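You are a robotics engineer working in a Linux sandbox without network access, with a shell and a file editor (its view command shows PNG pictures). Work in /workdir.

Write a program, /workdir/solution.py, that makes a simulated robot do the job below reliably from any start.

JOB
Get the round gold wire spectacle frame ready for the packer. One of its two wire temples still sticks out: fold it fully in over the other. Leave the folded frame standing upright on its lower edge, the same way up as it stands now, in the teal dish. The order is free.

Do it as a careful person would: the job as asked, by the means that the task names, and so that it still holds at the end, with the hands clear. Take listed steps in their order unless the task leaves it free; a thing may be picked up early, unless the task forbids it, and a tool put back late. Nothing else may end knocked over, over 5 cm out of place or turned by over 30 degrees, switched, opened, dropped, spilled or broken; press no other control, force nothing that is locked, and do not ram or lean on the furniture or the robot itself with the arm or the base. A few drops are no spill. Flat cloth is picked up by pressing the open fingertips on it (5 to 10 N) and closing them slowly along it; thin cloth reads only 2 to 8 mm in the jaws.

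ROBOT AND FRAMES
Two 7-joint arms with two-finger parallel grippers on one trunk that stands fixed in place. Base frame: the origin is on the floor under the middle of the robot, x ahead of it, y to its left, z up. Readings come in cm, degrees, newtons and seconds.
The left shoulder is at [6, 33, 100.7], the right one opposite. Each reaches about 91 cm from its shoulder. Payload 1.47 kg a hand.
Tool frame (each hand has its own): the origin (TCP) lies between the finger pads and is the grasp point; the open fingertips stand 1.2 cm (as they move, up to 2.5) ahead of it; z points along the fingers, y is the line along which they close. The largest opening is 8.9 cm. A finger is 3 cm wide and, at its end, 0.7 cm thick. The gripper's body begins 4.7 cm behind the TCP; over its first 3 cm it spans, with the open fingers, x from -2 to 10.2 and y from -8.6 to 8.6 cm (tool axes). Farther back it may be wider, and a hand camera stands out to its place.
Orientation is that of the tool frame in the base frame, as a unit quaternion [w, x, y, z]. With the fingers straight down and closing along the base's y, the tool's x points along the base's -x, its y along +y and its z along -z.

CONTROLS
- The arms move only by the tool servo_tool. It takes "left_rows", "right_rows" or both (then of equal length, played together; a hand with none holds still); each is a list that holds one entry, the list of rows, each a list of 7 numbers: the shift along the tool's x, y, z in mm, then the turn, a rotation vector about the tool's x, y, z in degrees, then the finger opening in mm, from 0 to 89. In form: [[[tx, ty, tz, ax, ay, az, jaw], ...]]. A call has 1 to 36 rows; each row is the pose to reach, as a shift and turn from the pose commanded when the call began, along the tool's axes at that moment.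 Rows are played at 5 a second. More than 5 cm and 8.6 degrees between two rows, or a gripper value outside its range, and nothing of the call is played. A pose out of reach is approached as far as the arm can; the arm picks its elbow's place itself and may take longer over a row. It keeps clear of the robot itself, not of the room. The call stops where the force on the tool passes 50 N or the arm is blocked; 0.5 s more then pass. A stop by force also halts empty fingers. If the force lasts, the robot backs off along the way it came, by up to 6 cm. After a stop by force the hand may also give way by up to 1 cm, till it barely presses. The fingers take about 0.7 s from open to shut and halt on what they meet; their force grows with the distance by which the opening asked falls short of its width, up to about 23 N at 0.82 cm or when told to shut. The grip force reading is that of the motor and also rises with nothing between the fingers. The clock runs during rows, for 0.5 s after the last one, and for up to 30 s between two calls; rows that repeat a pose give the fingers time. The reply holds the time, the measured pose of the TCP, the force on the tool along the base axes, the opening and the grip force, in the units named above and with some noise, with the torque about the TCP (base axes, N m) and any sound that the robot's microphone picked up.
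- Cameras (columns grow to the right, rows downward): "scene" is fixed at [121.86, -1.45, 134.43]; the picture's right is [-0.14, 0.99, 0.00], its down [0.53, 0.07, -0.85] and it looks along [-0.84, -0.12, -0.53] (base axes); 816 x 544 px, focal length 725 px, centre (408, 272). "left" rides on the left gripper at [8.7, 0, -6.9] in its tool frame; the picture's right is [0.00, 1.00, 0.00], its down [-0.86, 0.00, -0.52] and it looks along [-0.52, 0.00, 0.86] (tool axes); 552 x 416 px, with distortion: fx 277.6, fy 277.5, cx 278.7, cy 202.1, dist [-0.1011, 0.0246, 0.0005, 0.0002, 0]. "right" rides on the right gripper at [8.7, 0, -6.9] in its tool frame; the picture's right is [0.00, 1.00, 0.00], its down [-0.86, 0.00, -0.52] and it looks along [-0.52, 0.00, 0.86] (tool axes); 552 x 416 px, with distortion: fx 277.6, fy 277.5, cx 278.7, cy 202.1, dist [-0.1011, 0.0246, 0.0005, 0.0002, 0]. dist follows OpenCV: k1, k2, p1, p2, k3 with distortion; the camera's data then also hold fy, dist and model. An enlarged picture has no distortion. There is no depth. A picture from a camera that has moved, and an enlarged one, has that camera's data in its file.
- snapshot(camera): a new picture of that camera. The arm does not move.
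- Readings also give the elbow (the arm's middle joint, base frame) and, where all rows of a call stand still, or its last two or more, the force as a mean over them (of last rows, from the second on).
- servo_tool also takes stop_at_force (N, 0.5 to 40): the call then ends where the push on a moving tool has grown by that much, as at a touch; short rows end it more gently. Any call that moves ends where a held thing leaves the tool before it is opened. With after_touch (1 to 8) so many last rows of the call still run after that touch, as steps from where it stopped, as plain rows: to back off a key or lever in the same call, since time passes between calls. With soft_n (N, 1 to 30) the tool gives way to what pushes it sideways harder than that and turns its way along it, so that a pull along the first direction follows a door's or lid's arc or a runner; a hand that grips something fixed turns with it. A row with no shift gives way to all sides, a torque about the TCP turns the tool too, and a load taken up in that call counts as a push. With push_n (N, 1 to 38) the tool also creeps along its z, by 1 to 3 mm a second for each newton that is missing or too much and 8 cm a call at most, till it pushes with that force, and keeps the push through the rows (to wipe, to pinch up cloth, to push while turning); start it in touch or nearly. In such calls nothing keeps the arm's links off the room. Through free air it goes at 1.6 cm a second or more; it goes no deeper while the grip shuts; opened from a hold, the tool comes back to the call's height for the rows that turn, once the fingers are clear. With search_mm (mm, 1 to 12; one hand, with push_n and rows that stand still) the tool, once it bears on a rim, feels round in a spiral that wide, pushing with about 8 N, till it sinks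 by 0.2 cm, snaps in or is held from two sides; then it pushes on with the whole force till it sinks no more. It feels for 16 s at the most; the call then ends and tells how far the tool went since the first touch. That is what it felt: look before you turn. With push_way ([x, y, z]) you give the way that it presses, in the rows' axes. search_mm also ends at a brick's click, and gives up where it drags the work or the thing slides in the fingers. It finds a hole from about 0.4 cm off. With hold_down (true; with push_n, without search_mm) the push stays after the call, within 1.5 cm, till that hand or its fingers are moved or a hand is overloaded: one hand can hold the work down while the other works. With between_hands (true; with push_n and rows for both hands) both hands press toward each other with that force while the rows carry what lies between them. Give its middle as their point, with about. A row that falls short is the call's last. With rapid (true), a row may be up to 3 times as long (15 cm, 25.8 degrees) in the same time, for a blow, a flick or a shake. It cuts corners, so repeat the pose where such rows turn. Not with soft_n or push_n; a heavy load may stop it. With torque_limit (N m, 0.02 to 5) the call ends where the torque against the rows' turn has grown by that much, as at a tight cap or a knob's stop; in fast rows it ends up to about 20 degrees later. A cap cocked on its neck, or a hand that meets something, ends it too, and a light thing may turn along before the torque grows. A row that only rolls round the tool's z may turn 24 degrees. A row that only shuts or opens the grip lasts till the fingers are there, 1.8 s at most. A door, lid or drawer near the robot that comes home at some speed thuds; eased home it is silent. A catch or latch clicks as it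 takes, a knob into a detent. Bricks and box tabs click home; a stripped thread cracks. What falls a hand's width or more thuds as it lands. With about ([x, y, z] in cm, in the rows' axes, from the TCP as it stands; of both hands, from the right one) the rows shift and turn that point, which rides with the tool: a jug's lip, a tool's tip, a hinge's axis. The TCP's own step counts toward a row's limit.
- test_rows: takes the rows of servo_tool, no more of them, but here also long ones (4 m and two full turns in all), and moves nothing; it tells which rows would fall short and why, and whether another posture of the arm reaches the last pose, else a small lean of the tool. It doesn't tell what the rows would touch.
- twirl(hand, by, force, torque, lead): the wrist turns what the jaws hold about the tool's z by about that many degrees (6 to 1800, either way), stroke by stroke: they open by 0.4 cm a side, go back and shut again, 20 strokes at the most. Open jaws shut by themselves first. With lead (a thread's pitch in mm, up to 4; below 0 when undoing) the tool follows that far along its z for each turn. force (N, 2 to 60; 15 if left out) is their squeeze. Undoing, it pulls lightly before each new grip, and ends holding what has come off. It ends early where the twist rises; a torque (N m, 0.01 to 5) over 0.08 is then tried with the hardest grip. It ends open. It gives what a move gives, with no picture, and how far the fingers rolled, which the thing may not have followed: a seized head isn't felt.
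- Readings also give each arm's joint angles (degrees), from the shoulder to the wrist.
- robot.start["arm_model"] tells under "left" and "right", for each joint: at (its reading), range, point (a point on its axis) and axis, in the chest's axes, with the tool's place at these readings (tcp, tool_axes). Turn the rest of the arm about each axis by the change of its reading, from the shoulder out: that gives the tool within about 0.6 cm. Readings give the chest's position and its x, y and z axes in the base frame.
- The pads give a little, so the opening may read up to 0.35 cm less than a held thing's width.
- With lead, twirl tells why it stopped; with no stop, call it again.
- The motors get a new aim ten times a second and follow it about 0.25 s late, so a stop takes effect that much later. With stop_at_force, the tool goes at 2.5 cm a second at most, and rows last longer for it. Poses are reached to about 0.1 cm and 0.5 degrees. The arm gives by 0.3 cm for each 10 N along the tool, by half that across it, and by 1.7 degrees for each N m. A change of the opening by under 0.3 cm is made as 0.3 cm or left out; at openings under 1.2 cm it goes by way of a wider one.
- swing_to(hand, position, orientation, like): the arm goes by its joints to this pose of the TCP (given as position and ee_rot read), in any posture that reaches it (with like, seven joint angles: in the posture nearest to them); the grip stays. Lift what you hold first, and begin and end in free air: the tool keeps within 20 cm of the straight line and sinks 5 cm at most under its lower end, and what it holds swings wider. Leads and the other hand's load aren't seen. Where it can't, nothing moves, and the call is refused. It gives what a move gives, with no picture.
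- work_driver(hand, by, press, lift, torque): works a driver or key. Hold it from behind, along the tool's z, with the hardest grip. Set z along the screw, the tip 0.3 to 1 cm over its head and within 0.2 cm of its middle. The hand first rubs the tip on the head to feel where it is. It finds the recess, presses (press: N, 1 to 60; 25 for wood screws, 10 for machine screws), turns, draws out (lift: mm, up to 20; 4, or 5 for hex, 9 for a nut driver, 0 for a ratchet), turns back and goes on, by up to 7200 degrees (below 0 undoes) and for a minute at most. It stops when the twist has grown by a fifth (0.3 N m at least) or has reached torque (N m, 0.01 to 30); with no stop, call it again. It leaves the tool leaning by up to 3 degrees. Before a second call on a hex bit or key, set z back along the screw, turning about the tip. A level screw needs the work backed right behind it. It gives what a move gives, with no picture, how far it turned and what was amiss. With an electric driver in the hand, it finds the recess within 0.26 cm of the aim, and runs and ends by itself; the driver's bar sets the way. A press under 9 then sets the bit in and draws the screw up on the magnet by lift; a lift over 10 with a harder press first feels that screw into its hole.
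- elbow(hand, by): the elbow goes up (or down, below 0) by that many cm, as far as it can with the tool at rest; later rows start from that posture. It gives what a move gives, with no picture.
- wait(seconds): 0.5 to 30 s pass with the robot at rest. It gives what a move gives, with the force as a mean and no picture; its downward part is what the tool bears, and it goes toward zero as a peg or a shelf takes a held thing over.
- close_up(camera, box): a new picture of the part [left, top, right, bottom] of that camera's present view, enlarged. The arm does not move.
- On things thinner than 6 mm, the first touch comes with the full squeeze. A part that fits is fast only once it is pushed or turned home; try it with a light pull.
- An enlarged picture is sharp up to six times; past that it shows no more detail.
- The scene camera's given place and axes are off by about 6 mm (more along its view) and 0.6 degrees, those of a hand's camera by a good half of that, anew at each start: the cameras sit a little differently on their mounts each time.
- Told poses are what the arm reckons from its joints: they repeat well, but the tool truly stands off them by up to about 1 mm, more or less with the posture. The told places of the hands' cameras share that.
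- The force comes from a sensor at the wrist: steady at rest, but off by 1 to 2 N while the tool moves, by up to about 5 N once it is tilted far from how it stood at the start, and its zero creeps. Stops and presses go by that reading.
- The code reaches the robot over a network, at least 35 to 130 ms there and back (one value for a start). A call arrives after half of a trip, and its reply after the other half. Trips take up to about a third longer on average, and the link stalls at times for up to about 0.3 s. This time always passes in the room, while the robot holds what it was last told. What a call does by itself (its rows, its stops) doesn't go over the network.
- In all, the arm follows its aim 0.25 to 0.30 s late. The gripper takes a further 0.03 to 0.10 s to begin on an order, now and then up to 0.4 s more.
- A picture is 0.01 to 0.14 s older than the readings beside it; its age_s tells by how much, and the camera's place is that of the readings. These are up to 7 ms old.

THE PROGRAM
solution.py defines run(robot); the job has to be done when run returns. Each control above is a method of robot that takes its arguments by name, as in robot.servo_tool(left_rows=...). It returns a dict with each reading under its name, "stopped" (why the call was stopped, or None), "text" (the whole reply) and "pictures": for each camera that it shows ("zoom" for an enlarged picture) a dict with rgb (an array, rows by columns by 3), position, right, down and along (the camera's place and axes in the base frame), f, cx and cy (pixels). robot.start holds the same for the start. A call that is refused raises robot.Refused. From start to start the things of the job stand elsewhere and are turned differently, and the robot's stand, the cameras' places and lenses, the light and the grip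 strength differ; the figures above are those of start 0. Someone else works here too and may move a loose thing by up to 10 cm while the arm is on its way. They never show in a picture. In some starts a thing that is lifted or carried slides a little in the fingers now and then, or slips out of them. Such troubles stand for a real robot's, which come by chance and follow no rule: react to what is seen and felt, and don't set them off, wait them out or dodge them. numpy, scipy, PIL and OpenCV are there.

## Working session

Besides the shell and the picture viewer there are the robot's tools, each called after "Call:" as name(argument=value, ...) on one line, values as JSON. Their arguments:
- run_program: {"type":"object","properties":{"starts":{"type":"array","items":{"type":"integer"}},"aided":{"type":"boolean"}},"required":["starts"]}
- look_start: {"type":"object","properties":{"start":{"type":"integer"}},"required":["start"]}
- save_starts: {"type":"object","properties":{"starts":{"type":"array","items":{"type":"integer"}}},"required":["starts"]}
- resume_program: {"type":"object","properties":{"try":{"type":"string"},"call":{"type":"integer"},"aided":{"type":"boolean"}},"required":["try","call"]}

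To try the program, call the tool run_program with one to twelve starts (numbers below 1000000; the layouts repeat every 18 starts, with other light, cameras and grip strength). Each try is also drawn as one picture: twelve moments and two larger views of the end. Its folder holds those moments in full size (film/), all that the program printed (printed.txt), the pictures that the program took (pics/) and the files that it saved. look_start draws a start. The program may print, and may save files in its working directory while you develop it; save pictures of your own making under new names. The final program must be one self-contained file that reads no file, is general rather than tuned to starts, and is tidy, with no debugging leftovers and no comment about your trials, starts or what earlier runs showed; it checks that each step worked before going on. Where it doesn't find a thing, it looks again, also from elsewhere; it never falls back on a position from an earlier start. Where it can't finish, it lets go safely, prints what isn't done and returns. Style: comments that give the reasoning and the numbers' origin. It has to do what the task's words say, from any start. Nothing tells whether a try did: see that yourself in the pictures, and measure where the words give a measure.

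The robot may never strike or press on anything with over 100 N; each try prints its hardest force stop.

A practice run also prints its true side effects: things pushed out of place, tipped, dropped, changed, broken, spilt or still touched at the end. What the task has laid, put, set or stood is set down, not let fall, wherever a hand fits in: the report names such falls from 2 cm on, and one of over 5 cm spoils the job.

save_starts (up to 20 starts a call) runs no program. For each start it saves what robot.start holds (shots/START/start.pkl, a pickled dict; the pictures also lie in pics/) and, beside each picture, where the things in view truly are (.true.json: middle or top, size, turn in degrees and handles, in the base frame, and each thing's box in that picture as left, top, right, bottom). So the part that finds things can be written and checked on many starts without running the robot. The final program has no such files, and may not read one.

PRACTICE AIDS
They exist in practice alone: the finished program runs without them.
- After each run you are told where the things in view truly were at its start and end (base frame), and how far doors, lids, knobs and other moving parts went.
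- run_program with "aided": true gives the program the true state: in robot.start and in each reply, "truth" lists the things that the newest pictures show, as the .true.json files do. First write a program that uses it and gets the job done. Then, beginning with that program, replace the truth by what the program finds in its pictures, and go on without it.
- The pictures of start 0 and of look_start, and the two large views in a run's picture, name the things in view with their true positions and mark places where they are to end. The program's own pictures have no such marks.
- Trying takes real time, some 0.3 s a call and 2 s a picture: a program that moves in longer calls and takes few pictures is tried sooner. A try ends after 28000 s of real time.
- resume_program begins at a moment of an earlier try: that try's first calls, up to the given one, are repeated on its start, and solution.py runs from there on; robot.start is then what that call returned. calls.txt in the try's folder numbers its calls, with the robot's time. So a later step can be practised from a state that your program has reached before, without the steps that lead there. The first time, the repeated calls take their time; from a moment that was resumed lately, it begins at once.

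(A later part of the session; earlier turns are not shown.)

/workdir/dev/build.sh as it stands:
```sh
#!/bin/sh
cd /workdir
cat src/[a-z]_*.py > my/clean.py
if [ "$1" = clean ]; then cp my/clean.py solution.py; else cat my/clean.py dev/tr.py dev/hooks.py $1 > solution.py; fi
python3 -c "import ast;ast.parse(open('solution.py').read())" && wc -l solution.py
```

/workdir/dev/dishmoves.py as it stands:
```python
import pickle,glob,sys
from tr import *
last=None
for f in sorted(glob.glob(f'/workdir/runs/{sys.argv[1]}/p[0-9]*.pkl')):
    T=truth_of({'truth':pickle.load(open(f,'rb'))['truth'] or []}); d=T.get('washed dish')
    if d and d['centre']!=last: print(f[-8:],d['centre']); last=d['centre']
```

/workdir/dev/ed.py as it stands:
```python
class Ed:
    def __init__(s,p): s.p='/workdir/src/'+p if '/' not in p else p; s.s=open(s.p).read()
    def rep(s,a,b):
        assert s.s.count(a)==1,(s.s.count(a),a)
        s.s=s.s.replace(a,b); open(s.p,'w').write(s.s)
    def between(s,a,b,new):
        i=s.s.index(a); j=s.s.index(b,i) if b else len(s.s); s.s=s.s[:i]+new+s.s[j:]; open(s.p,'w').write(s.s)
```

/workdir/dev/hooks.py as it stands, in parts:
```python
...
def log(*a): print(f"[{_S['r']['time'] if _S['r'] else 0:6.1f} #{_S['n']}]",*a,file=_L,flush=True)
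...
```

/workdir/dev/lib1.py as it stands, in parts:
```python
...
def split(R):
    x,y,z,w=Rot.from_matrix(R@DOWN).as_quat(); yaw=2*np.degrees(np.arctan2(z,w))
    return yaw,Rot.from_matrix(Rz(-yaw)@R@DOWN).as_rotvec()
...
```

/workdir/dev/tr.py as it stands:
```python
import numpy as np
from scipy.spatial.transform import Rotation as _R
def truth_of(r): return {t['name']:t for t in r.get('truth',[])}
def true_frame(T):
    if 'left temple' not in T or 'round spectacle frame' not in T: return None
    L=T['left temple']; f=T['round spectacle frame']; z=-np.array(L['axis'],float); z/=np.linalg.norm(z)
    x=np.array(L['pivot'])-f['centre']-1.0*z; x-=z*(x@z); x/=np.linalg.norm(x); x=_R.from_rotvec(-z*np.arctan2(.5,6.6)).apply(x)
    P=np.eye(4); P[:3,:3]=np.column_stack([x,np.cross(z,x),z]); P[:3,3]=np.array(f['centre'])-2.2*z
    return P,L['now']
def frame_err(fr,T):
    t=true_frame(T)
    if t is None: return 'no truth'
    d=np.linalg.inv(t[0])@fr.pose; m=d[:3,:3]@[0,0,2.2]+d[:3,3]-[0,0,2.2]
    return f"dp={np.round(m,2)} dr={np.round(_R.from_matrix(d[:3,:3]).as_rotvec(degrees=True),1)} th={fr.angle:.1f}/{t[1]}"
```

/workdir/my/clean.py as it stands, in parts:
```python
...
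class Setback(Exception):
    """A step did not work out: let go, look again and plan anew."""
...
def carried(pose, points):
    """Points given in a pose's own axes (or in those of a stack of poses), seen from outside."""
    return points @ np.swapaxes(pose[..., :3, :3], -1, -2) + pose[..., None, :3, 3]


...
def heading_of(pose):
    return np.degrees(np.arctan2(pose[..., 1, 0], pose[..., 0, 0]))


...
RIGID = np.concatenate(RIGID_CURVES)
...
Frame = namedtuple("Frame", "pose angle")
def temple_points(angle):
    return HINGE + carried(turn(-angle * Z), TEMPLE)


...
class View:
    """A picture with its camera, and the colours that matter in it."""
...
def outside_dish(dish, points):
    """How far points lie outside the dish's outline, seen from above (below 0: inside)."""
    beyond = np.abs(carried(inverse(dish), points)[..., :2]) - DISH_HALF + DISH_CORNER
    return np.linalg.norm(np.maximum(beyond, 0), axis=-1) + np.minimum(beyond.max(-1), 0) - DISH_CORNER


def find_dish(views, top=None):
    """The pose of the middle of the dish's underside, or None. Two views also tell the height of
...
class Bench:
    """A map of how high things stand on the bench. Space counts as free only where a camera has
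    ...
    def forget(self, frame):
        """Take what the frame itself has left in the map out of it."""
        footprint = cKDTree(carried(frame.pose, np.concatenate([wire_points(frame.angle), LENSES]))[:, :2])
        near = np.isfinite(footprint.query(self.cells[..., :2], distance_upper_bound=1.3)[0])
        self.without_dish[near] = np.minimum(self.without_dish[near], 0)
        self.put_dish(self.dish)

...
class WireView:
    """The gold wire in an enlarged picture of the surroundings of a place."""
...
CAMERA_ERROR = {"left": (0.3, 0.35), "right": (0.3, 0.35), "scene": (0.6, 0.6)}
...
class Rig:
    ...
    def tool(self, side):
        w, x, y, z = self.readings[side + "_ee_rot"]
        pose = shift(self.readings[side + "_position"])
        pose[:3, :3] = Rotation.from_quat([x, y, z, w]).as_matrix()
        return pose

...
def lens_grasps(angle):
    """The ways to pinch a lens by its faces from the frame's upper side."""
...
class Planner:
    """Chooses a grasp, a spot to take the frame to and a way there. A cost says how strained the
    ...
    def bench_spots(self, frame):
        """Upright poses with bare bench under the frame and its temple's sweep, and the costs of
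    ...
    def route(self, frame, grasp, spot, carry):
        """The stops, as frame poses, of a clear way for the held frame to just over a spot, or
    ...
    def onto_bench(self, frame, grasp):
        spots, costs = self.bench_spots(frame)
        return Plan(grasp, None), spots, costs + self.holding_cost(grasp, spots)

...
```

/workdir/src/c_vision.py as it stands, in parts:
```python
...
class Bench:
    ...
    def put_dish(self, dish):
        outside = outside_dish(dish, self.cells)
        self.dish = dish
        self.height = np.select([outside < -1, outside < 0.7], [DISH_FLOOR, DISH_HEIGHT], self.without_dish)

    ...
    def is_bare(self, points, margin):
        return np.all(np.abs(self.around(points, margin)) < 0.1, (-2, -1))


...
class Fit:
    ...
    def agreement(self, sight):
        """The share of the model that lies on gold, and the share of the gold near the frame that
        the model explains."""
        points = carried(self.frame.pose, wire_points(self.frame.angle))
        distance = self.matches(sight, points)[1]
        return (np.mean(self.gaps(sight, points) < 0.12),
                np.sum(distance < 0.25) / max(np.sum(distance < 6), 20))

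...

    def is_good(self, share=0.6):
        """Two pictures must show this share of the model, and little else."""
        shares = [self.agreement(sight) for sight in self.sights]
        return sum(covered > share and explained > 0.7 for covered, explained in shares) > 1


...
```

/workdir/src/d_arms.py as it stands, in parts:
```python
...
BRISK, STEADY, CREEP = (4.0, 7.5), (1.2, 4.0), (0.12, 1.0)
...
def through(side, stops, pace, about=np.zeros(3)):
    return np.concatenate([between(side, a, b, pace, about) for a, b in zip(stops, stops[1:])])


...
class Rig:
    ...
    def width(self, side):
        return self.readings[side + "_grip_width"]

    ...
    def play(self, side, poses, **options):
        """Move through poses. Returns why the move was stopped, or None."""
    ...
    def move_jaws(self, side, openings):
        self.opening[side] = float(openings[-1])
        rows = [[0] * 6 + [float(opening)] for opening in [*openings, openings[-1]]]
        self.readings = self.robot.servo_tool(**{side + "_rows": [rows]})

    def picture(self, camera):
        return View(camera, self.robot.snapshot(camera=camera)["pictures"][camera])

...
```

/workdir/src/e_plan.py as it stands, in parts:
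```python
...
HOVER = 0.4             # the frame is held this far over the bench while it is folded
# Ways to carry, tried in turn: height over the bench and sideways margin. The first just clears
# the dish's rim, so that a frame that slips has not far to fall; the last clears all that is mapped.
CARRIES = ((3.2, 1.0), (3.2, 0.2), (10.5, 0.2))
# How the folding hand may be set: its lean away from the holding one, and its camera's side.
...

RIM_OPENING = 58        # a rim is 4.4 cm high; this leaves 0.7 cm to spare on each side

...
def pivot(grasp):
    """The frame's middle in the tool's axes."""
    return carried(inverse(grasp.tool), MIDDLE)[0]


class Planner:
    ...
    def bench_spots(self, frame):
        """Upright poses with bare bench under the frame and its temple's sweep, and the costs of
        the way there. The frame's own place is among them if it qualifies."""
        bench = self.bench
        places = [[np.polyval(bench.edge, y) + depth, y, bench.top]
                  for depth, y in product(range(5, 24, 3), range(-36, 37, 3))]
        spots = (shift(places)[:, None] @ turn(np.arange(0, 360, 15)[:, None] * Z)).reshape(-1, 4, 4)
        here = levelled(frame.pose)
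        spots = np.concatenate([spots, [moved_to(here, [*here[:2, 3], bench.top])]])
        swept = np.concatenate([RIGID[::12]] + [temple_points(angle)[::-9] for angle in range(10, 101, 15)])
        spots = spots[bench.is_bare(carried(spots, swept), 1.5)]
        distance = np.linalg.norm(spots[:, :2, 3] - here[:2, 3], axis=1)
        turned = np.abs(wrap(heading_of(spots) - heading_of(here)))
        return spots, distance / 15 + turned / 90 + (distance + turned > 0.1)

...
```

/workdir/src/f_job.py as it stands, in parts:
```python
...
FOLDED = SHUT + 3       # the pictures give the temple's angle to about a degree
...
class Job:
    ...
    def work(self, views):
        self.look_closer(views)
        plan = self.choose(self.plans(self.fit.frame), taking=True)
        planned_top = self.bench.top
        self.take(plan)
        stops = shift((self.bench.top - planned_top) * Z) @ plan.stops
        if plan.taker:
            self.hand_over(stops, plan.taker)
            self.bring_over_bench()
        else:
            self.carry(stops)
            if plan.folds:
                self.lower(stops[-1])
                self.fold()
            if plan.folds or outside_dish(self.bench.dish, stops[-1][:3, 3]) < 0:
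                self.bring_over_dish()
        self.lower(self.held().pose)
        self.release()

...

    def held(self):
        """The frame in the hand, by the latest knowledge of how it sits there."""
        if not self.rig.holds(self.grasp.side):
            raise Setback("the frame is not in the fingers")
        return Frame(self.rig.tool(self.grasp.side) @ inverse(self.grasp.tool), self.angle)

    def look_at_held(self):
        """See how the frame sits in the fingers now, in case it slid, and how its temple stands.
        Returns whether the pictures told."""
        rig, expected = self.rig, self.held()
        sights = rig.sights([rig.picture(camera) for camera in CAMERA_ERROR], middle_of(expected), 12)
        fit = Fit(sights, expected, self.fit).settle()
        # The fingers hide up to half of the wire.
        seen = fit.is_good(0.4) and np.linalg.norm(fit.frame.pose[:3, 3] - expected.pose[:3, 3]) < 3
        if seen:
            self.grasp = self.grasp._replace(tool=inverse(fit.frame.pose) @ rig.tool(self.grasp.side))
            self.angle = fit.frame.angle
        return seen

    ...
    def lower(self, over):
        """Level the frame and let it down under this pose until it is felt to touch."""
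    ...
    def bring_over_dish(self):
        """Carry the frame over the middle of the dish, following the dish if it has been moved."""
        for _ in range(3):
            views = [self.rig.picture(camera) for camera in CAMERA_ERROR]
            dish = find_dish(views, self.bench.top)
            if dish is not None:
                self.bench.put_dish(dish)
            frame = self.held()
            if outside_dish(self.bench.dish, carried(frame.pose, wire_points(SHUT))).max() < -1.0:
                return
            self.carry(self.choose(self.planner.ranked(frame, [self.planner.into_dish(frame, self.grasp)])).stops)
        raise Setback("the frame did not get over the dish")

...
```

View /workdir/runs/016_start5075/film.png

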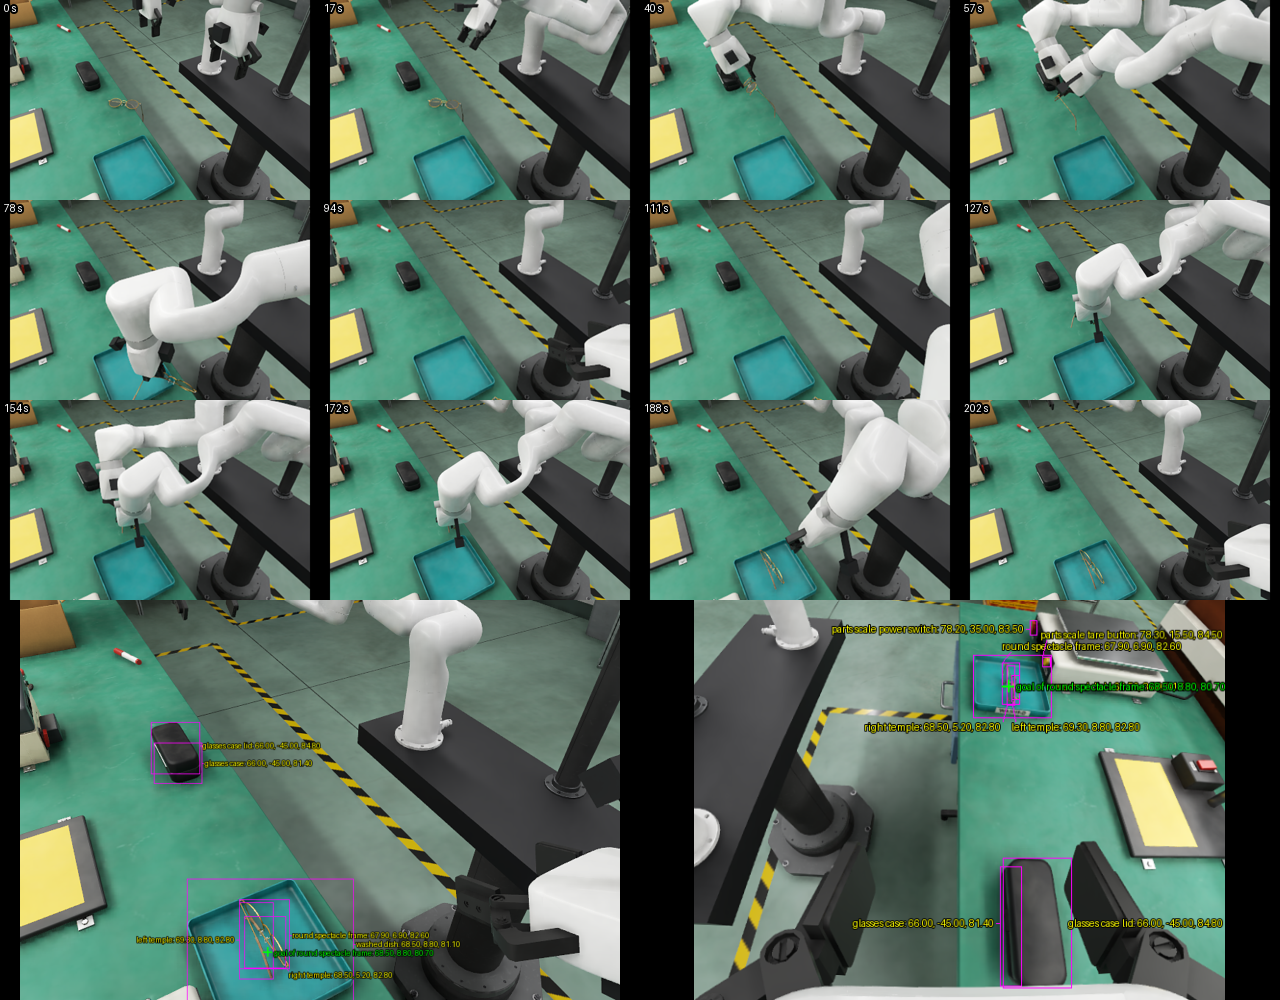

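```bash
cd /workdir/dev && cat env.py | head -20; cat > t7.py <<'EOF'
import sys,pickle
sys.path.insert(0,'/workdir/my')
from clean import *
from tr import *
run=sys.argv[1]; ims=[]
for n in sys.argv[2:]:
    d=pickle.load(open(f'/workdir/runs/{run}/p{int(n):03d}.pkl','rb')); T=truth_of(d); t=true_frame(T)
    p=d['pictures']['zoom']; v=View('left',p)
    place=t[0][:3,3]+[0,0,2] if t else v.eye+v.axes[:,2]*15
    w=WireView(v,place)
    im=p['rgb'][...,::-1].copy(); m=im.copy(); m[w.distance==0]=(255,0,255)
    both=np.vstack([im,m]); ims.append(cv2.resize(both,None,fx=800/both.shape[0],fy=800/both.shape[0]))
cv2.imwrite('/workdir/my/t7.png',np.hstack(ims))
EOF
python3 t7.py 016_start5075 89 100 115
```

```text
from lib0 import *
def ray(s,u,v):
    p=pickle.load(open(f'../shots/{s}/start.pkl','rb'))['pictures']['scene']
    return p['position'],p['along']+p['right']*(u-p['cx'])/p['f']+p['down']*(v-p['cy'])/p['f']
def hit(s,u,v,ax,val):
    o,d=ray(s,u,v); return o+d*(val-o[ax])/d[ax]
D=np.array([68,7,0])
for n,uv in dict(base_near_front=(207,306),base_far_front=(248,232),pad1=(193,295),pad2=(227,237),pad3=(124,291),edge1=(410,270),edge2=(365,520),edge3=(425,190),scale=(190,372)).items(): print(n,np.round(hit(35,*uv,2,81 if 'base' in n or 'pad' in n else 80 if 'edge' in n else 87)-D,1))
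for y in(-22,-26,-30): print(y,[np.round(hit(35,*uv,1,7+y)-D,1) for uv in[(163,118),(160,73),(92,115),(181,100)]])
for y in(-22,-26,-30): print(y,[np.round(hit(14,*uv,1,12+y)-[58,12,0],1) for uv in[(97,78),(95,22)]])
print('gripper from the side, start 35: TCP 45.72 6.98 104.06')
for n,uv in dict(tipL=(437,287),tipR=(465,287),bodybotL=(433,235),bodybotR=(478,235),boxL=(407,195),boxLtop=(407,156),cam=(554,200),cambot=(538,214),camtop=(540,180),wristL=(426,130),wristR=(495,130),top=(430,12)).items(): print(n,np.round(hit(35,*uv,1,6.98 if 'tip' not in n else 11.9)-[45.72,6.98,104.06],1))
print('gripper from the front, start 0 right: 41.91 -33.09 102.54')
for n,uv in dict(tipL=(207,134),tipR=(285,138),kL=(166,68),kR=(311,70),fL=(187,97),fR=(297,100),bodyL=(192,83),bodyR=(277,88),topL=(190,2),topR=(272,2)).items(): print(n,np.round(hit(0,*uv,0,41.91+(1 if n[0] in 'kf' or 'tip' in n else 2.5))-[41.91,-33.09,102.54],1))
```

View /workdir/my/t7.png

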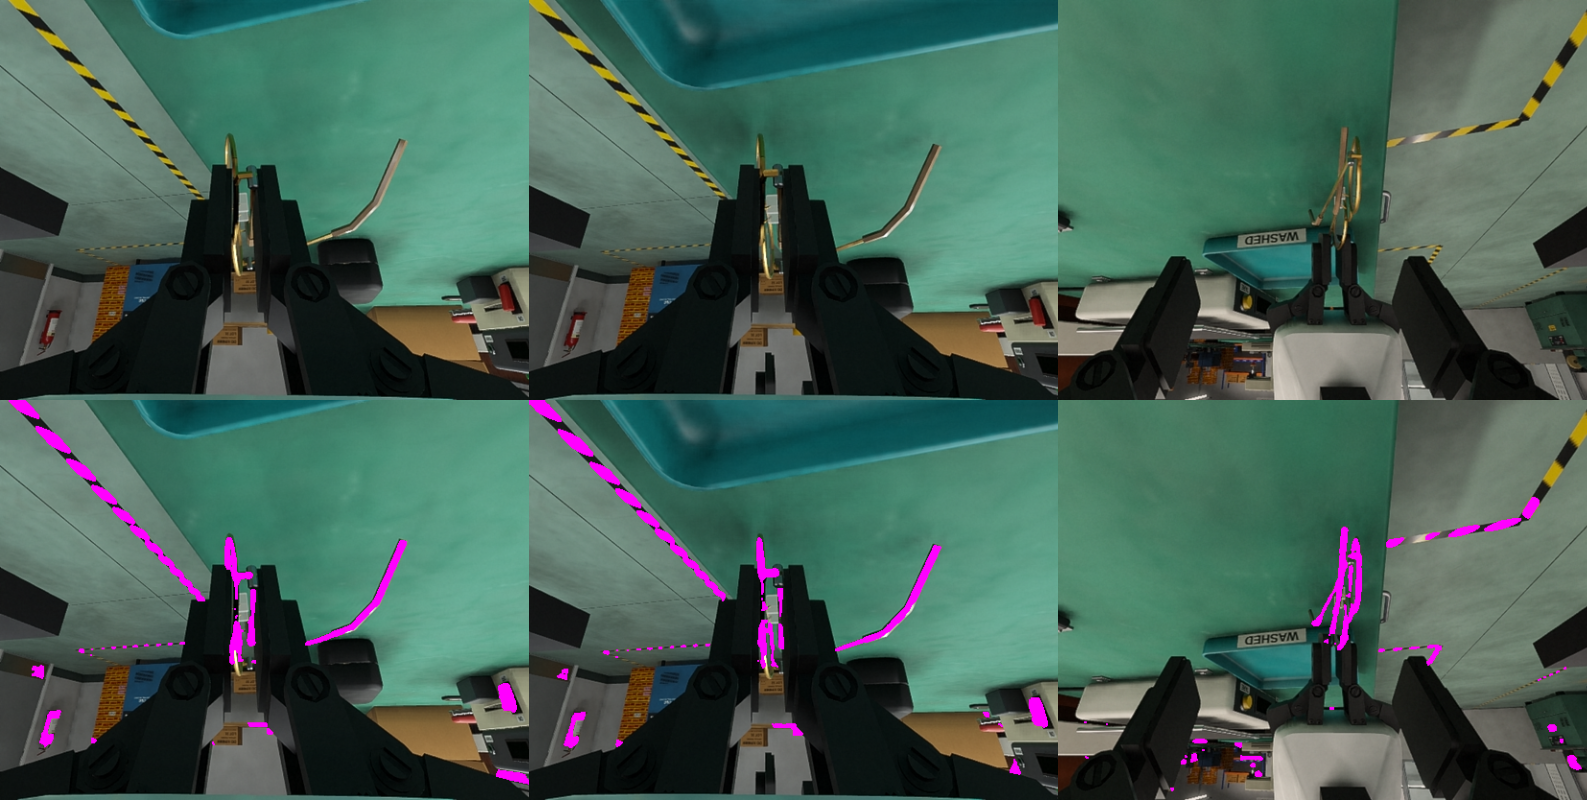

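```bash
cd /workdir/runs && grep -h "IS_GOOD False" 01[1-6]*/log.txt | cut -c1-200; echo; cat 01[1-6]*/log.txt | grep -c "IS_GOOD True"; python3 - <<'EOF'
import re,glob,numpy as np
rows=[]
for f in sorted(glob.glob('/workdir/runs/01[1-6]*/log.txt')):
    for l in open(f):
        m=re.search(r'IS_GOOD True dp=\[(.*?)\] dr=\[(.*?)\] th=([\d.]+)/([\d.]+)',l)
        if m:
            dp=np.array(m[1].split(),float);dr=np.array(m[2].split(),float)
            rows.append((np.linalg.norm(dp),np.linalg.norm(dr),abs(float(m[3])-float(m[4])),f[14:-8],l.strip()[:190]))
for k in range(3):
    rows.sort(key=lambda r:-r[k]); print(k)
    for r in rows[:5]: print(r[3],r[4])
EOF
```

```text
[ 114.3 #77] IS_GOOD False dp=[-0.07  0.15  0.04] dr=[ 0.4 -0.2  0.1] th=8.1/8.0 [('l', 0.93, 0.99), ('r', 0.87, 0.67), ('s', 0.33, 0.95)]
[  35.3 #26] IS_GOOD False dp=[-0.04 -0.   -0.19] dr=[-0.4  0.5 -0. ] th=89.5/90.0 [('l', 0.54, 0.99), ('r', 0.57, 0.96), ('s', 0.53, 1.0)]
[  38.5 #27] IS_GOOD False dp=[ 0.4   0.08 -0.46] dr=[ 0.1 -0.4 -0. ] th=89.4/89.8 [('l', 0.45, 0.99), ('r', 0.56, 0.98), ('s', 0.42, 1.0)]
[  41.2 #27] IS_GOOD False dp=[-0.23  0.01 -0.1 ] dr=[-0.1 -0.2 -0.1] th=89.5/89.8 [('l', 0.44, 0.99), ('r', 0.49, 0.95), ('s', 0.55, 1.0)]
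[  80.5 #57] IS_GOOD False dp=[-0.01  0.05  0.09] dr=[ 0.   0.5 -0.1] th=90.0/89.3 [('l', 0.76, 0.56), ('r', 0.93, 0.93), ('s', 0.58, 0.84)]
[  58.7 #36] IS_GOOD False dp=[ 0.04  0.02 -0.08] dr=[ 0.1 -0.1  0.8] th=90.3/90.0 [('l', 0.79, 0.65), ('r', 0.89, 0.83), ('s', 0.18, 0.95)]
[  62.5 #38] IS_GOOD False dp=[-0.23  0.14 -0.14] dr=[-0.1  0.3  0.7] th=89.9/89.9 [('l', 0.79, 0.68), ('r', 0.84, 0.79)]
[ 127.2 #91] IS_GOOD False dp=[ 0.06 -0.1  -0.13] dr=[ 0.3 -0.3  0.7] th=37.6/37.8 [('l', 0.7, 0.63), ('r', 0.87, 0.94)]
[ 142.0 #102] IS_GOOD False dp=[ 0.13 -0.17 -0.09] dr=[ 0.4 -1.   0.2] th=36.8/37.3 [('l', 0.79, 0.65), ('r', 0.95, 0.73), ('s', 0.25, 1.0)]
[ 162.1 #116] IS_GOOD False dp=[ 0.47 -0.12  0.03] dr=[-0.4 -3.3  0.4] th=8.5/8.0 [('l', 0.6, 0.61), ('r', 0.9, 0.73)]
[  54.0 #37] IS_GOOD False dp=[-0.18  0.06  0.2 ] dr=[0.1 0.  0.2] th=89.6/89.9 [('l', 0.78, 0.61), ('r', 0.8, 0.64), ('s', 0.93, 0.94)]

327
0
011_start38 [  15.5 #9] IS_GOOD True dp=[ 0.01  0.78 -0.41] dr=[0.4 0.2 0.8] th=89.9/90.0 [('l', 0.95, 0.98), ('r', 0.96, 1.0), ('s', 1.0, 1.0)]
011_start38 [ 158.3 #116] IS_GOOD True dp=[ 0.41 -0.46 -0.62] dr=[-0.2 -0.5  0.6] th=8.1/8.0 [('l', 0.68, 1.0), ('r', 0.64, 1.0), ('s', 0.95, 1.0)]
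011_start38 [  63.4 #44] IS_GOOD True dp=[ 0.63 -0.13 -0.41] dr=[-0.3 -0.7  0.4] th=89.9/89.9 [('l', 0.9, 1.0), ('r', 0.99, 1.0), ('s', 0.99, 1.0)]
016_start10160 [   9.6 #8] IS_GOOD True dp=[ 0.44  0.33 -0.51] dr=[ 0.2 -0.7  0.6] th=83.0/82.7 [('l', 0.96, 1.0), ('r', 0.95, 0.99), ('s', 1.0, 0.98)]
012_start45 [   9.7 #8] IS_GOOD True dp=[ 0.3   0.24 -0.64] dr=[-0.2 -0.3 -0.2] th=90.0/90.0 [('l', 0.94, 1.0), ('r', 0.58, 0.99), ('s', 0.98, 1.0)]
1
016_start3041 [  50.5 #30] IS_GOOD True dp=[-0.39  0.34 -0.17] dr=[-2.2  0.4  1.5] th=90.8/90.0 [('l', 0.87, 0.97), ('r', 0.74, 0.76), ('s', 0.85, 0.99)]
016_start9143 [ 159.6 #118] IS_GOOD True dp=[-0.13  0.    0.32] dr=[-0.2  2.4 -0. ] th=7.6/8.0 [('l', 0.89, 0.98), ('r', 0.84, 0.76)]
015_start53 [ 176.9 #53] IS_GOOD True dp=[-0.04 -0.05 -0.01] dr=[ 2.2  0.4 -0. ] th=7.9/8.0 [('l', 0.9, 1.0), ('r', 0.89, 0.73), ('s', 0.72, 0.97)]
016_start6092 [ 133.6 #84] IS_GOOD True dp=[-0.11 -0.   -0.12] dr=[1.8 0.1 0.4] th=8.5/8.0 [('l', 0.92, 0.96), ('r', 0.9, 0.95)]
012_start47 [ 123.3 #87] IS_GOOD True dp=[-0.07 -0.05  0.04] dr=[ 1.6 -0.7  0.6] th=8.0/8.0 [('l', 0.89, 0.95), ('r', 0.89, 0.96), ('s', 0.81, 0.98)]
2
016_start1007 [  65.2 #48] IS_GOOD True dp=[-0.02 -0.05  0.06] dr=[ 0.5 -0.3  0.4] th=87.5/89.9 [('l', 0.77, 0.69), ('r', 0.78, 0.88), ('s', 0.85, 0.99)]
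016_start2024 [  48.7 #35] IS_GOOD True dp=[-0.13 -0.09  0.05] dr=[ 0.6 -0.9 -0.2] th=81.4/82.9 [('l', 0.15, 0.97), ('r', 0.89, 0.93), ('s', 0.84, 1.0)]
016_start5075 [  50.1 #37] IS_GOOD True dp=[-0.12  0.14  0.02] dr=[-0.5 -0.1  1. ] th=91.1/89.8 [('l', 0.8, 1.0), ('r', 0.76, 0.68), ('s', 0.82, 0.99)]
016_start3041 [ 144.5 #103] IS_GOOD True dp=[-0.31 -0.06 -0.1 ] dr=[-0.   1.6  0.3] th=88.8/90.0 [('l', 0.87, 0.92), ('r', 0.91, 0.99), ('s', 0.58, 1.0)]
016_start11177 [ 146.8 #102] IS_GOOD True dp=[-0.26 -0.1  -0.2 ] dr=[-0.1  0.9  0.2] th=88.8/90.0 [('l', 0.96, 0.95), ('r', 0.9, 1.0)]
```

```bash
cd /workdir/runs && python3 - <<'EOF'
import re,glob,numpy as np
for f in sorted(glob.glob('/workdir/runs/01[1-6]*/log.txt')):
    last=None;stage='';out=[]
    for l in open(f):
        m=re.search(r'\] ([A-Z_]{4,})$',l.strip())
        if m: stage=m[1]
        if stage in('GRIP','RELEASE'): last=None
        m=re.search(r'#(\d+)\].*th=([\d.]+) tip=\[(.*?)\] z=\[(.*?)\]',l)
        if m:
            tip=np.array(m[3].split(),float);z=np.array(m[4].split(),float)
            if last is not None and np.linalg.norm(tip-last[0])<3:
                a=np.linalg.norm(tip-last[0]);b=np.degrees(np.linalg.norm(z-last[1]))
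                if a>0.35 or b>3.5: out.append(f"#{m[1]} {stage} {a:.1f}cm {b:.0f}deg")
            last=(tip,z)
    print(f[14:-8],out)
EOF
```

```text
011_start36 []
011_start37 []
011_start38 []
011_start39 []
011_start40 []
011_start41 []
011_start42 []
011_start43 []
012_start44 ['#89 CARRY 0.5cm 8deg']
012_start45 []
012_start46 []
012_start47 []
012_start48 []
012_start50 []
012_start51 []
012_start52 []
013_start53 ['#50 CARRY 0.4cm 3deg']
014_start53 []
015_start53 []
016_start1007 []
016_start10160 []
016_start11177 []
016_start12194 []
016_start2024 []
016_start3041 ['#51 CARRY 0.2cm 4deg']
016_start4058 ['#89 CARRY 0.6cm 1deg']
016_start5075 ['#93 LOWER 0.1cm 4deg', '#123 CARRY 0.5cm 1deg']
016_start6092 []
016_start7109 []
016_start8126 ['#93 CARRY 1.0cm 1deg', '#104 LOWER 0.4cm 1deg']
016_start9143 []
```

```bash
cd /workdir/runs && for s in 012_start44:89 016_start4058:89 016_start8126:93; do d=${s%:*}; n=${s#*:}; echo $d; grep -B4 -A6 "#$n\]   [lr] n" $d/log.txt | cut -c1-240; (cd ../dev; python3 dishmoves.py $d); done
```

```text
012_start44
[ 139.0 #84] BRING_OVER_DISH
[ 139.0 #87] PUT_DISH [62.3  7.5 79.7] 2
[ 139.0 #88] CHOOSE left lens-1 tilt-35 flip+1 open30 c1.0 [(37, 1)] folds=False stops=4 to [61.8  7.3 82.9] yaw -68
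[ 139.0 #88] CARRY
[ 145.4 #89]   l n=25 [59.86, 12.81, 87.09] w=0.97 F=[1.2, 0.5, 0.0] q7=-100 fr=[61.9  7.5 82.7] yaw=-68 tilt=8 th=8.0 tip=[-4.5  0.1  1.7] z=[ 0.69 -0.04 -0.73]  
[ 145.4 #95] IS_GOOD True dp=[-0.06 -0.03 -0.52] dr=[-0.2  0.1  0.7] th=8.0/8.0 [('l', 0.92, 0.98), ('r', 0.75, 0.99), ('s', 0.86, 1.0)]
[ 145.4 #98] PUT_DISH [63.   7.4 79.7] -180
[ 145.4 #98] LOWER
[ 148.6 #99]   l n=3 [59.79, 13.12, 85.39] w=0.97 F=[1.0, 0.5, 0.1] q7=-114 fr=[61.9  7.2 81.8] yaw=-67 tilt=0 th=8.0 tip=[-4.6  0.2  1.8] z=[ 0.68 -0.05 -0.73]  
[ 152.3 #100]   l n=26 [59.8, 13.12, 83.97] w=0.97 F=[0.8, 0.6, 0.7] q7=-117 fr=[62.   7.2 80.4] yaw=-67 tilt=0 th=8.0 tip=[-4.6  0.1  1.8] z=[ 0.69 -0.05 -0.72] STOP stopped in row 15 (left hand): the force on the tool changed by as much a
[ 152.3 #100] RELEASE
p003.pkl [63.2, 7.3, 81.1]
016_start4058
[ 131.8 #84] BRING_OVER_DISH
[ 131.8 #87] PUT_DISH [64.   6.4 79.6] -179
[ 131.8 #88] CHOOSE left lens-1 tilt-45 flip+1 open30 c2.7 [(20, 1), (30, 1), (37, 1)] folds=False taker=None stops=4 to [63.5  6.2 82.8] yaw -69
[ 131.8 #88] CARRY
[ 138.3 #89]   l n=27 [61.39, 11.87, 86.96] w=0.92 F=0 q=33 23 -24 115 77 47 -116 fr=[63.6  5.8 82.5] yaw=-68 tilt=2 th=8.0 tip=[-4.7  0.   2.6] z=[ 0.71 -0.01 -0.7 ]  
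[ 138.3 #95] IS_GOOD True dp=[ 0.01  0.06 -0.36] dr=[0.1 0.3 0.2] th=8.0/8.0 [('l', 0.92, 0.96), ('r', 0.76, 0.99), ('s', 0.86, 1.0)]
[ 138.3 #98] PUT_DISH [63.5  6.6 79.6] -175
[ 138.3 #98] LOWER
[ 140.5 #99]   l n=2 [61.3, 11.89, 85.96] w=0.92 F=0 q=32 23 -23 116 80 45 -120 fr=[63.6  5.8 81.6] yaw=-67 tilt=0 th=8.0 tip=[-4.7  0.2  2.6] z=[ 0.71 -0.01 -0.7 ]  
[ 143.8 #100]   l n=25 [61.33, 11.88, 84.82] w=0.92 F=1 q=32 25 -22 116 82 45 -122 fr=[63.7  5.8 80.4] yaw=-69 tilt=0 th=8.0 tip=[-4.7  0.   2.7] z=[ 0.71 -0.   -0.7 ] STOP stopped in row 14 (lhe force on the tool changed by as muc 
[ 143.8 #100] RELEASE
p003.pkl [63.2, 7.3, 81.1]
016_start8126
[ 136.4 #88] BRING_OVER_DISH
[ 136.4 #91] PUT_DISH [62.7  6.7 79.8] 1
[ 136.4 #92] CHOOSE left lens-1 tilt-35 flip+1 open30 c1.0 [(37, 1)] folds=False taker=None stops=4 to [62.2  6.5 83. ] yaw -69
[ 136.4 #92] CARRY
[ 142.8 #93]   l n=27 [60.35, 11.92, 87.43] w=0.84 F=1 q=30 20 -17 115 59 40 -101 fr=[62.6  6.  82.2] yaw=-67 tilt=3 th=8.0 tip=[-4.8 -0.   3.2] z=[ 0.56  0.01 -0.83]  
[ 142.8 #99] IS_GOOD True dp=[-0.17 -0.13 -0.16] dr=[-0.3  1.  -0.4] th=7.9/8.0 [('l', 0.83, 1.0), ('r', 0.77, 1.0), ('s', 0.87, 1.0)]
[ 142.8 #102] PUT_DISH [63.   6.9 79.8] 1
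[ 142.8 #102] LOWER
[ 145.0 #103]   l n=3 [60.22, 11.89, 86.79] w=0.84 F=1 q=31 19 -16 118 62 36 -105 fr=[62.7  6.1 81.6] yaw=-66 tilt=1 th=8.0 tip=[-4.8  0.1  3.2] z=[ 0.56  0.   -0.83]  
[ 147.8 #104]   l n=26 [60.29, 11.9, 85.79] w=0.8 F=1 q=30 20 -15 118 64 35 -106 fr=[63.   5.9 80.4] yaw=-65 tilt=1 th=8.0 tip=[-5.1  0.   3.4] z=[ 0.57 -0.01 -0.82] STOP stopped in row 12 (lhe force on the tool changed by as muc 
[ 147.8 #104] RELEASE
p003.pkl [63.2, 7.3, 81.1]
```

```bash
cd /workdir/dev && cat > t8.py <<'EOF'
import sys,pickle,glob,re
sys.path.insert(0,'/workdir/my')
from clean import *
from tr import *
from multiprocessing import Pool
def one(run):
    fs=sorted(glob.glob(run+'/p[0-9]*.pkl')); P={int(f[-7:-4]):pickle.load(open(f,'rb')) for f in fs}
    out=[];dish=None
    for n in P:
        if all(n+i in P and c in P[n+i]['pictures'] for i,c in enumerate(CAMERA_ERROR)):
            views=[View(c,P[n+i]['pictures'][c]) for i,c in enumerate(CAMERA_ERROR)]
            for i in range(3): dish=truth_of(P[n+i]).get('washed dish',dish)
            d=find_dish(views,79.8)
            out.append(None if d is None else (round(float(np.linalg.norm(d[:2,3]-dish['centre'][:2])),1),int((heading_of(d)+45)%180-45)))
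    return run[-14:],out
for r,o in Pool(8).map(one,sorted(glob.glob('/workdir/runs/01[126]*'))): print(r,*[f"{a[0]}/{a[1]}" if a else '-' for a in o])
EOF
nproc; time python3 t8.py
```

```text
2
ns/011_start36 0.7/0 0.7/0 0.3/0 0.5/90 0.5/90 0.6/90 1.0/1 0.7/2 0.4/0
ns/011_start37 0.8/0 0.5/0 0.8/0 0.8/0 0.9/0 1.0/1 1.0/0 0.8/0 0.9/0 0.8/0
ns/011_start38 0.6/-1 0.3/-2 0.8/-1 0.8/88 0.7/90 0.7/91 0.7/90 0.5/0 0.5/0 0.7/0
ns/011_start39 0.5/0 0.6/-1 0.8/0 1.2/0 0.7/-2 0.2/-3 0.2/-2 0.5/-1
ns/011_start40 0.3/0 0.8/88 0.3/0 0.8/88 0.7/88 0.8/88 0.0/0 0.3/0 0.3/0
ns/011_start41 0.2/0 0.5/0 0.5/2 0.7/2 0.4/0 0.4/-1 0.4/-1 0.2/0
ns/011_start42 0.6/0 0.5/0 0.6/0 0.7/-2 0.5/-1 0.5/-1 0.6/-1 0.7/0 0.7/0 0.5/0
ns/011_start43 0.2/0 1.3/0 0.3/-1 1.2/0 1.0/1 1.4/0 1.3/0 0.2/0 0.6/0 0.2/0
ns/012_start44 0.3/0 0.8/1 0.2/1 1.0/1 2.0/91 0.9/1 0.5/-2 0.3/0 0.2/0
ns/012_start45 0.2/0 0.0/-1 0.2/0 0.2/-1 0.2/0 0.2/-1 0.1/0 0.1/0 0.1/0
ns/012_start46 0.4/0 0.2/-1 0.3/-1 0.2/0 0.2/0 0.6/0 0.1/0 0.2/0 0.4/0
ns/012_start47 0.9/0 1.1/0 0.9/0 1.5/0 1.3/0 1.5/-5 0.6/-1 0.6/-1 0.9/0
ns/012_start48 0.3/0 0.4/1 0.3/0 0.2/1 0.4/0 0.4/0 0.4/0 0.4/0
ns/012_start50 0.2/0 0.3/1 0.5/0 0.7/0 0.3/0 0.3/0 0.3/0 0.1/1
ns/012_start51 0.6/0 0.3/0 0.6/0 0.6/0 0.8/0 0.9/-1 0.7/0 0.8/0 0.7/0 0.6/0
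ns/012_start52 0.6/0 0.5/-1 0.5/0 0.6/-1 0.3/0 0.3/0 0.3/0 0.4/1 0.4/0 0.6/0
/016_start1007 0.6/-2 1.7/92 2.1/93 2.2/90 2.1/90 0.6/-1 2.0/90 0.9/91 0.7/0 2.1/91 0.8/0 2.0/90 0.6/-1
016_start10160 0.8/1 0.3/1 0.3/1 0.4/1 0.3/0 0.2/0 0.3/0 0.8/1
016_start11177 0.5/0 0.7/0 0.9/0 1.0/0 1.3/90 0.6/0 1.3/90 1.2/90 1.3/90 1.2/0 0.3/0 0.4/1 0.6/0
016_start12194 0.1/0 0.2/1 0.1/0 0.2/1 0.3/1 0.2/1 0.1/0 0.1/1
/016_start2024 1.0/0 1.4/2 1.0/0 1.3/1 1.5/2 0.9/1 0.9/1 1.0/0
/016_start3041 1.3/0 1.2/0 1.4/0 1.4/0 1.4/90 1.3/0 1.4/0 1.5/0 1.7/0 1.7/0 1.7/0 1.6/0 1.3/0
/016_start4058 0.8/1 0.6/0 0.7/2 1.2/0 1.1/-1 1.3/0 0.7/2 0.8/5 0.7/1
/016_start5075 0.1/1 0.0/1 0.4/2 1.2/88 0.2/2 0.1/1 0.2/1 0.3/0 0.2/0 0.3/1 0.3/-1 0.3/-1 0.1/0
/016_start6092 0.4/0 0.3/-2 0.3/0 - 0.9/0 1.2/0 0.8/1 0.7/1 0.4/0
/016_start7109 0.8/-1 0.6/1 0.5/-2 1.0/0 1.0/0 0.8/0 1.0/2 0.9/0 1.0/-1 1.1/0 0.3/-3 0.4/0 0.6/0
/016_start8126 0.6/0 0.5/1 0.5/0 - 3.3/1 0.8/1 0.4/0 0.4/0 0.5/1
/016_start9143 0.4/0 0.8/0 0.4/0 1.0/6 1.4/-1 0.3/0 1.3/-6 1.5/-1 1.1/-2 1.6/-2 1.5/0 0.6/0 0.4/0
real	0m30.054s
user	0m53.343s
sys	0m2.461s
```

```bash
cd /workdir/dev && dev_edit=./edit; cd /workdir && dev/edit <<'EOF'
from ed import Ed
e=Ed('c_vision.py')
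e.rep('''    def is_good(self, share=0.6):
        """Two pictures must show this share of the model, and little else."""
        shares = [self.agreement(sight) for sight in self.sights]
        return sum(covered > share and explained > 0.7 for covered, explained in shares) > 1
''','''    def is_good(self, least=(0.6, 0.7)):
        """Whether at least two pictures agree with the fit this well."""
        return sum(np.all(np.greater(self.agreement(sight), least)) for sight in self.sights) > 1
''')
e=Ed('e_plan.py')
e.rep('''# Ways to carry, tried in turn: height over the bench and sideways margin. The first just clears
# the dish's rim, so that a frame that slips has not far to fall; the last clears all that is mapped.
CARRIES = ((3.2, 1.0), (3.2, 0.2), (10.5, 0.2))''','''# Ways to carry, tried in turn: height over the bench and sideways margin. At the first, a frame that
# sags in the fingers still clears the dish's rim, and one that slips out has not far to fall. The
# last clears all that is mapped.
CARRIES = ((4.0, 1.0), (4.0, 0.2), (10.5, 0.2))''')
e.rep('''        swept = np.concatenate([RIGID[::12]] + [temple_points(angle)[::-9] for angle in range(10, 101, 15)])
        spots = spots[bench.is_bare(carried(spots, swept), 1.5)]''','''        spots = spots[bench.is_bare(carried(spots, SWEPT), 1.5)]''')
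e.rep('''RIM_OPENING = 58 ''','''# Where the frame's wire may come to lie while it is folded.
SWEPT = np.concatenate([RIGID[::12]] + [temple_points(angle)[::-9] for angle in range(10, 101, 15)])
RIM_OPENING = 58 ''')
e=Ed('f_job.py')
e.rep('''        # The fingers hide up to half of the wire.
        seen = fit.is_good(0.4) and''','''        # The fingers hide up to half of the wire, and far-off yellow things show up between them.
        seen = fit.is_good((0.4, 0.5)) and''')
e.rep('''            if plan.folds:
                self.lower(stops[-1])
''','''            if plan.folds:
                self.follow_dish()
                if not self.bench.is_bare(carried(stops[-1], SWEPT), 0):
                    raise Setback("the dish has been moved into the temple's way")
                self.lower(stops[-1])
''')
e.rep('''            views = [self.rig.picture(camera) for camera in CAMERA_ERROR]
            dish = find_dish(views, self.bench.top)
            if dish is not None:
                self.bench.put_dish(dish)
            frame = self.held()
''','''            self.follow_dish()
            frame = self.held()
''')
e.rep('''    def held(self):''','''    def follow_dish(self):
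        dish = find_dish([self.rig.picture(camera) for camera in CAMERA_ERROR], self.bench.top)
        if dish is not None:
            self.bench.put_dish(dish)

    def held(self):''')
EOF
dev/build.sh; cat dev/t5.py | head -40
```

```text
1363 solution.py
import pickle,glob,time,sys
exec(''.join(open(f'/workdir/src/{n}.py').read() for n in('a_geometry','b_frame','c_vision','d_arms','e_plan')))
from tr import *
np.set_printoptions(suppress=True,linewidth=200)
def gs(g): return f"{g.side} lens{np.sign(g.tool[0,3]):+.0f} tilt{np.degrees(np.arctan2(-g.tool[0,2],-g.tool[2,2])):.0f} flip{np.sign(g.tool[0,0]):+.0f} open{g.opening:.0f} c{g.cost:.1f}"
s=pickle.load(open(f'/workdir/runs/007_start35/survey.pkl','rb')); T=truth_of(s['start'])
V=[View(c,s[c]) for c in('left','right','scene')]
d=find_dish(V,80.); b=Bench(V,d); fr=Frame(*true_frame(T)); b.forget(fr); pl=Planner(b,0)
def show(fr):
    t0=time.time(); p=next(pl.handovers(fr),None)
    print(p and (gs(p.grasp),gs(p.taker),len(p.stops),np.round(p.stops[-1][:3,3],1),round(heading_of(p.stops[-1]))),round(time.time()-t0,1))
show(fr)
for place in ([66,-15],[68,7]):
  for ang,roll in ((8,90),(8,-80),(90,90)):
    for yaw in (0,90,180,270):
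        P=pl.raised(shift([*place,80])@turn(yaw*Z)@turn(roll*X)@shift(-MIDDLE),ang,0.3*(place[1]>0))
        print(place,ang,roll,yaw,end=' '); show(Frame(P,ang))
```

```bash
cd /workdir && dev/edit <<'EOF'
from ed import Ed
e=Ed('f_job.py')
e.rep('''if not self.bench.is_bare(carried(stops[-1], SWEPT), 0):''','''if outside_dish(self.bench.dish, carried(stops[-1], SWEPT)).min() < 0.5:''')
EOF
dev/build.sh; cd dev; cat > t9.py <<'EOF'
import sys,pickle,glob,re
sys.path.insert(0,'/workdir/my')
from clean import *
from tr import *
np.set_printoptions(suppress=True,linewidth=200)
L=lambda n:pickle.load(open(f'/workdir/runs/016_start5075/p{n:03d}.pkl','rb'))
V=[View(c,L(n)['pictures'][c]) for n,c in((3,'left'),(4,'right'),(5,'scene'),(11,'right'))]
d=find_dish(V,79.8); b=Bench(V,d); b.forget(Frame(*true_frame(truth_of(L(3))))); pl=Planner(b,0)
fr=Frame(*true_frame(truth_of(L(43))))
g=[g for g in lens_grasps(90) if g.side=='left' and g.tool[0,3]>0 and .2<-g.tool[0,2]<.3 and g.tool[0,0]>0][0]
_,spots,costs=pl.onto_bench(fr,g)
o=costs.argsort()
for r in list(range(14))+[20,32,50,80]:
    i=o[r]; print(r,np.round(spots[i][:2,3],1),round(heading_of(spots[i])),round(costs[i],2),[pl.route(fr,g,spots[i],c) is not None for c in CARRIES])
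s,_=pl.bench_spots(fr); print(len(s)); m=np.abs(s[:,1,3]+20)<10; print(m.sum(), np.isfinite(costs[m]).sum())
im=np.clip(np.nan_to_num(b.height,posinf=14,neginf=-3)+3,0,17)/17*255
cv2.imwrite('/workdir/my/t9.png',cv2.resize(cv2.applyColorMap(im.astype(np.uint8),cv2.COLORMAP_JET)[::-1,::-1],None,fx=3,fy=3,interpolation=0))
EOF
python3 t9.py
```

```text
1363 solution.py
0 [60.3 27. ] -75 5.52 [True, True, False]
1 [60.4 30. ] -75 5.72 [True, True, False]
2 [63.4 30. ] -90 5.87 [False, False, False]
3 [60.4 30. ] -90 5.88 [True, True, False]
4 [60.4 33. ] -75 5.92 [True, True, True]
5 [60.4 30. ] -60 6.0 [True, True, True]
6 [63.4 33. ] -90 6.07 [False, False, False]
7 [60.4 33. ] -90 6.08 [True, True, False]
8 [60.5 36. ] -75 6.12 [True, True, True]
9 [60.3 27. ] -60 6.15 [True, True, True]
10 [63.4 33. ] -75 6.16 [True, True, False]
11 [63.4 30. ] -75 6.2 [False, False, False]
12 [63.5 36. ] -75 6.22 [True, True, False]
13 [66.4 33. ] -90 6.24 [False, False, False]
20 [60.4 33. ] -105 6.55 [True, True, False]
32 [63.5 36. ] -60 7.62 [True, True, False]
50 [63.3 27. ] -60 8.65 [True, True, False]
80 [ 77.6 -12. ] 120 inf [False, False, False]
908
516 6
```

```bash
cd /workdir && cat > dev/drop.py <<'EOF'


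# ======================= simulated slip-out =======================
_D={'done':False}
_carry=Job.carry
def _dropping(self,stops):
    if not _D['done'] and len(stops)>1 and (self.angle<FOLDED)==DROP_FOLDED:
        _D['done']=True
        rig,grasp=self.rig,self.grasp
        rnd=np.random.default_rng(int(rig.robot.start['pictures']['scene']['rgb'].sum()))
        poses=through(grasp.side,[rig.tool(grasp.side),*(stops[1:]@grasp.tool)],STEADY,pivot(grasp))
        n=rnd.integers(3,len(poses)); log('DROP at',n,'of',len(poses))
        rig.play(grasp.side,poses[:n])
        rig.opening[grasp.side]=10*rig.width(grasp.side)+5
        rig.play(grasp.side,poses[n:n+2]); rig.move_jaws(grasp.side,[rig.opening[grasp.side]]*3); rig.move_jaws(grasp.side,[0])
        self.look_at_held()
        stops=np.array([stops[-1],stops[-1]])
    return _carry(self,stops)
Job.carry=_dropping
DROP_FOLDED=True
EOF
dev/build.sh dev/drop.py
```

```text
1383 solution.py
```

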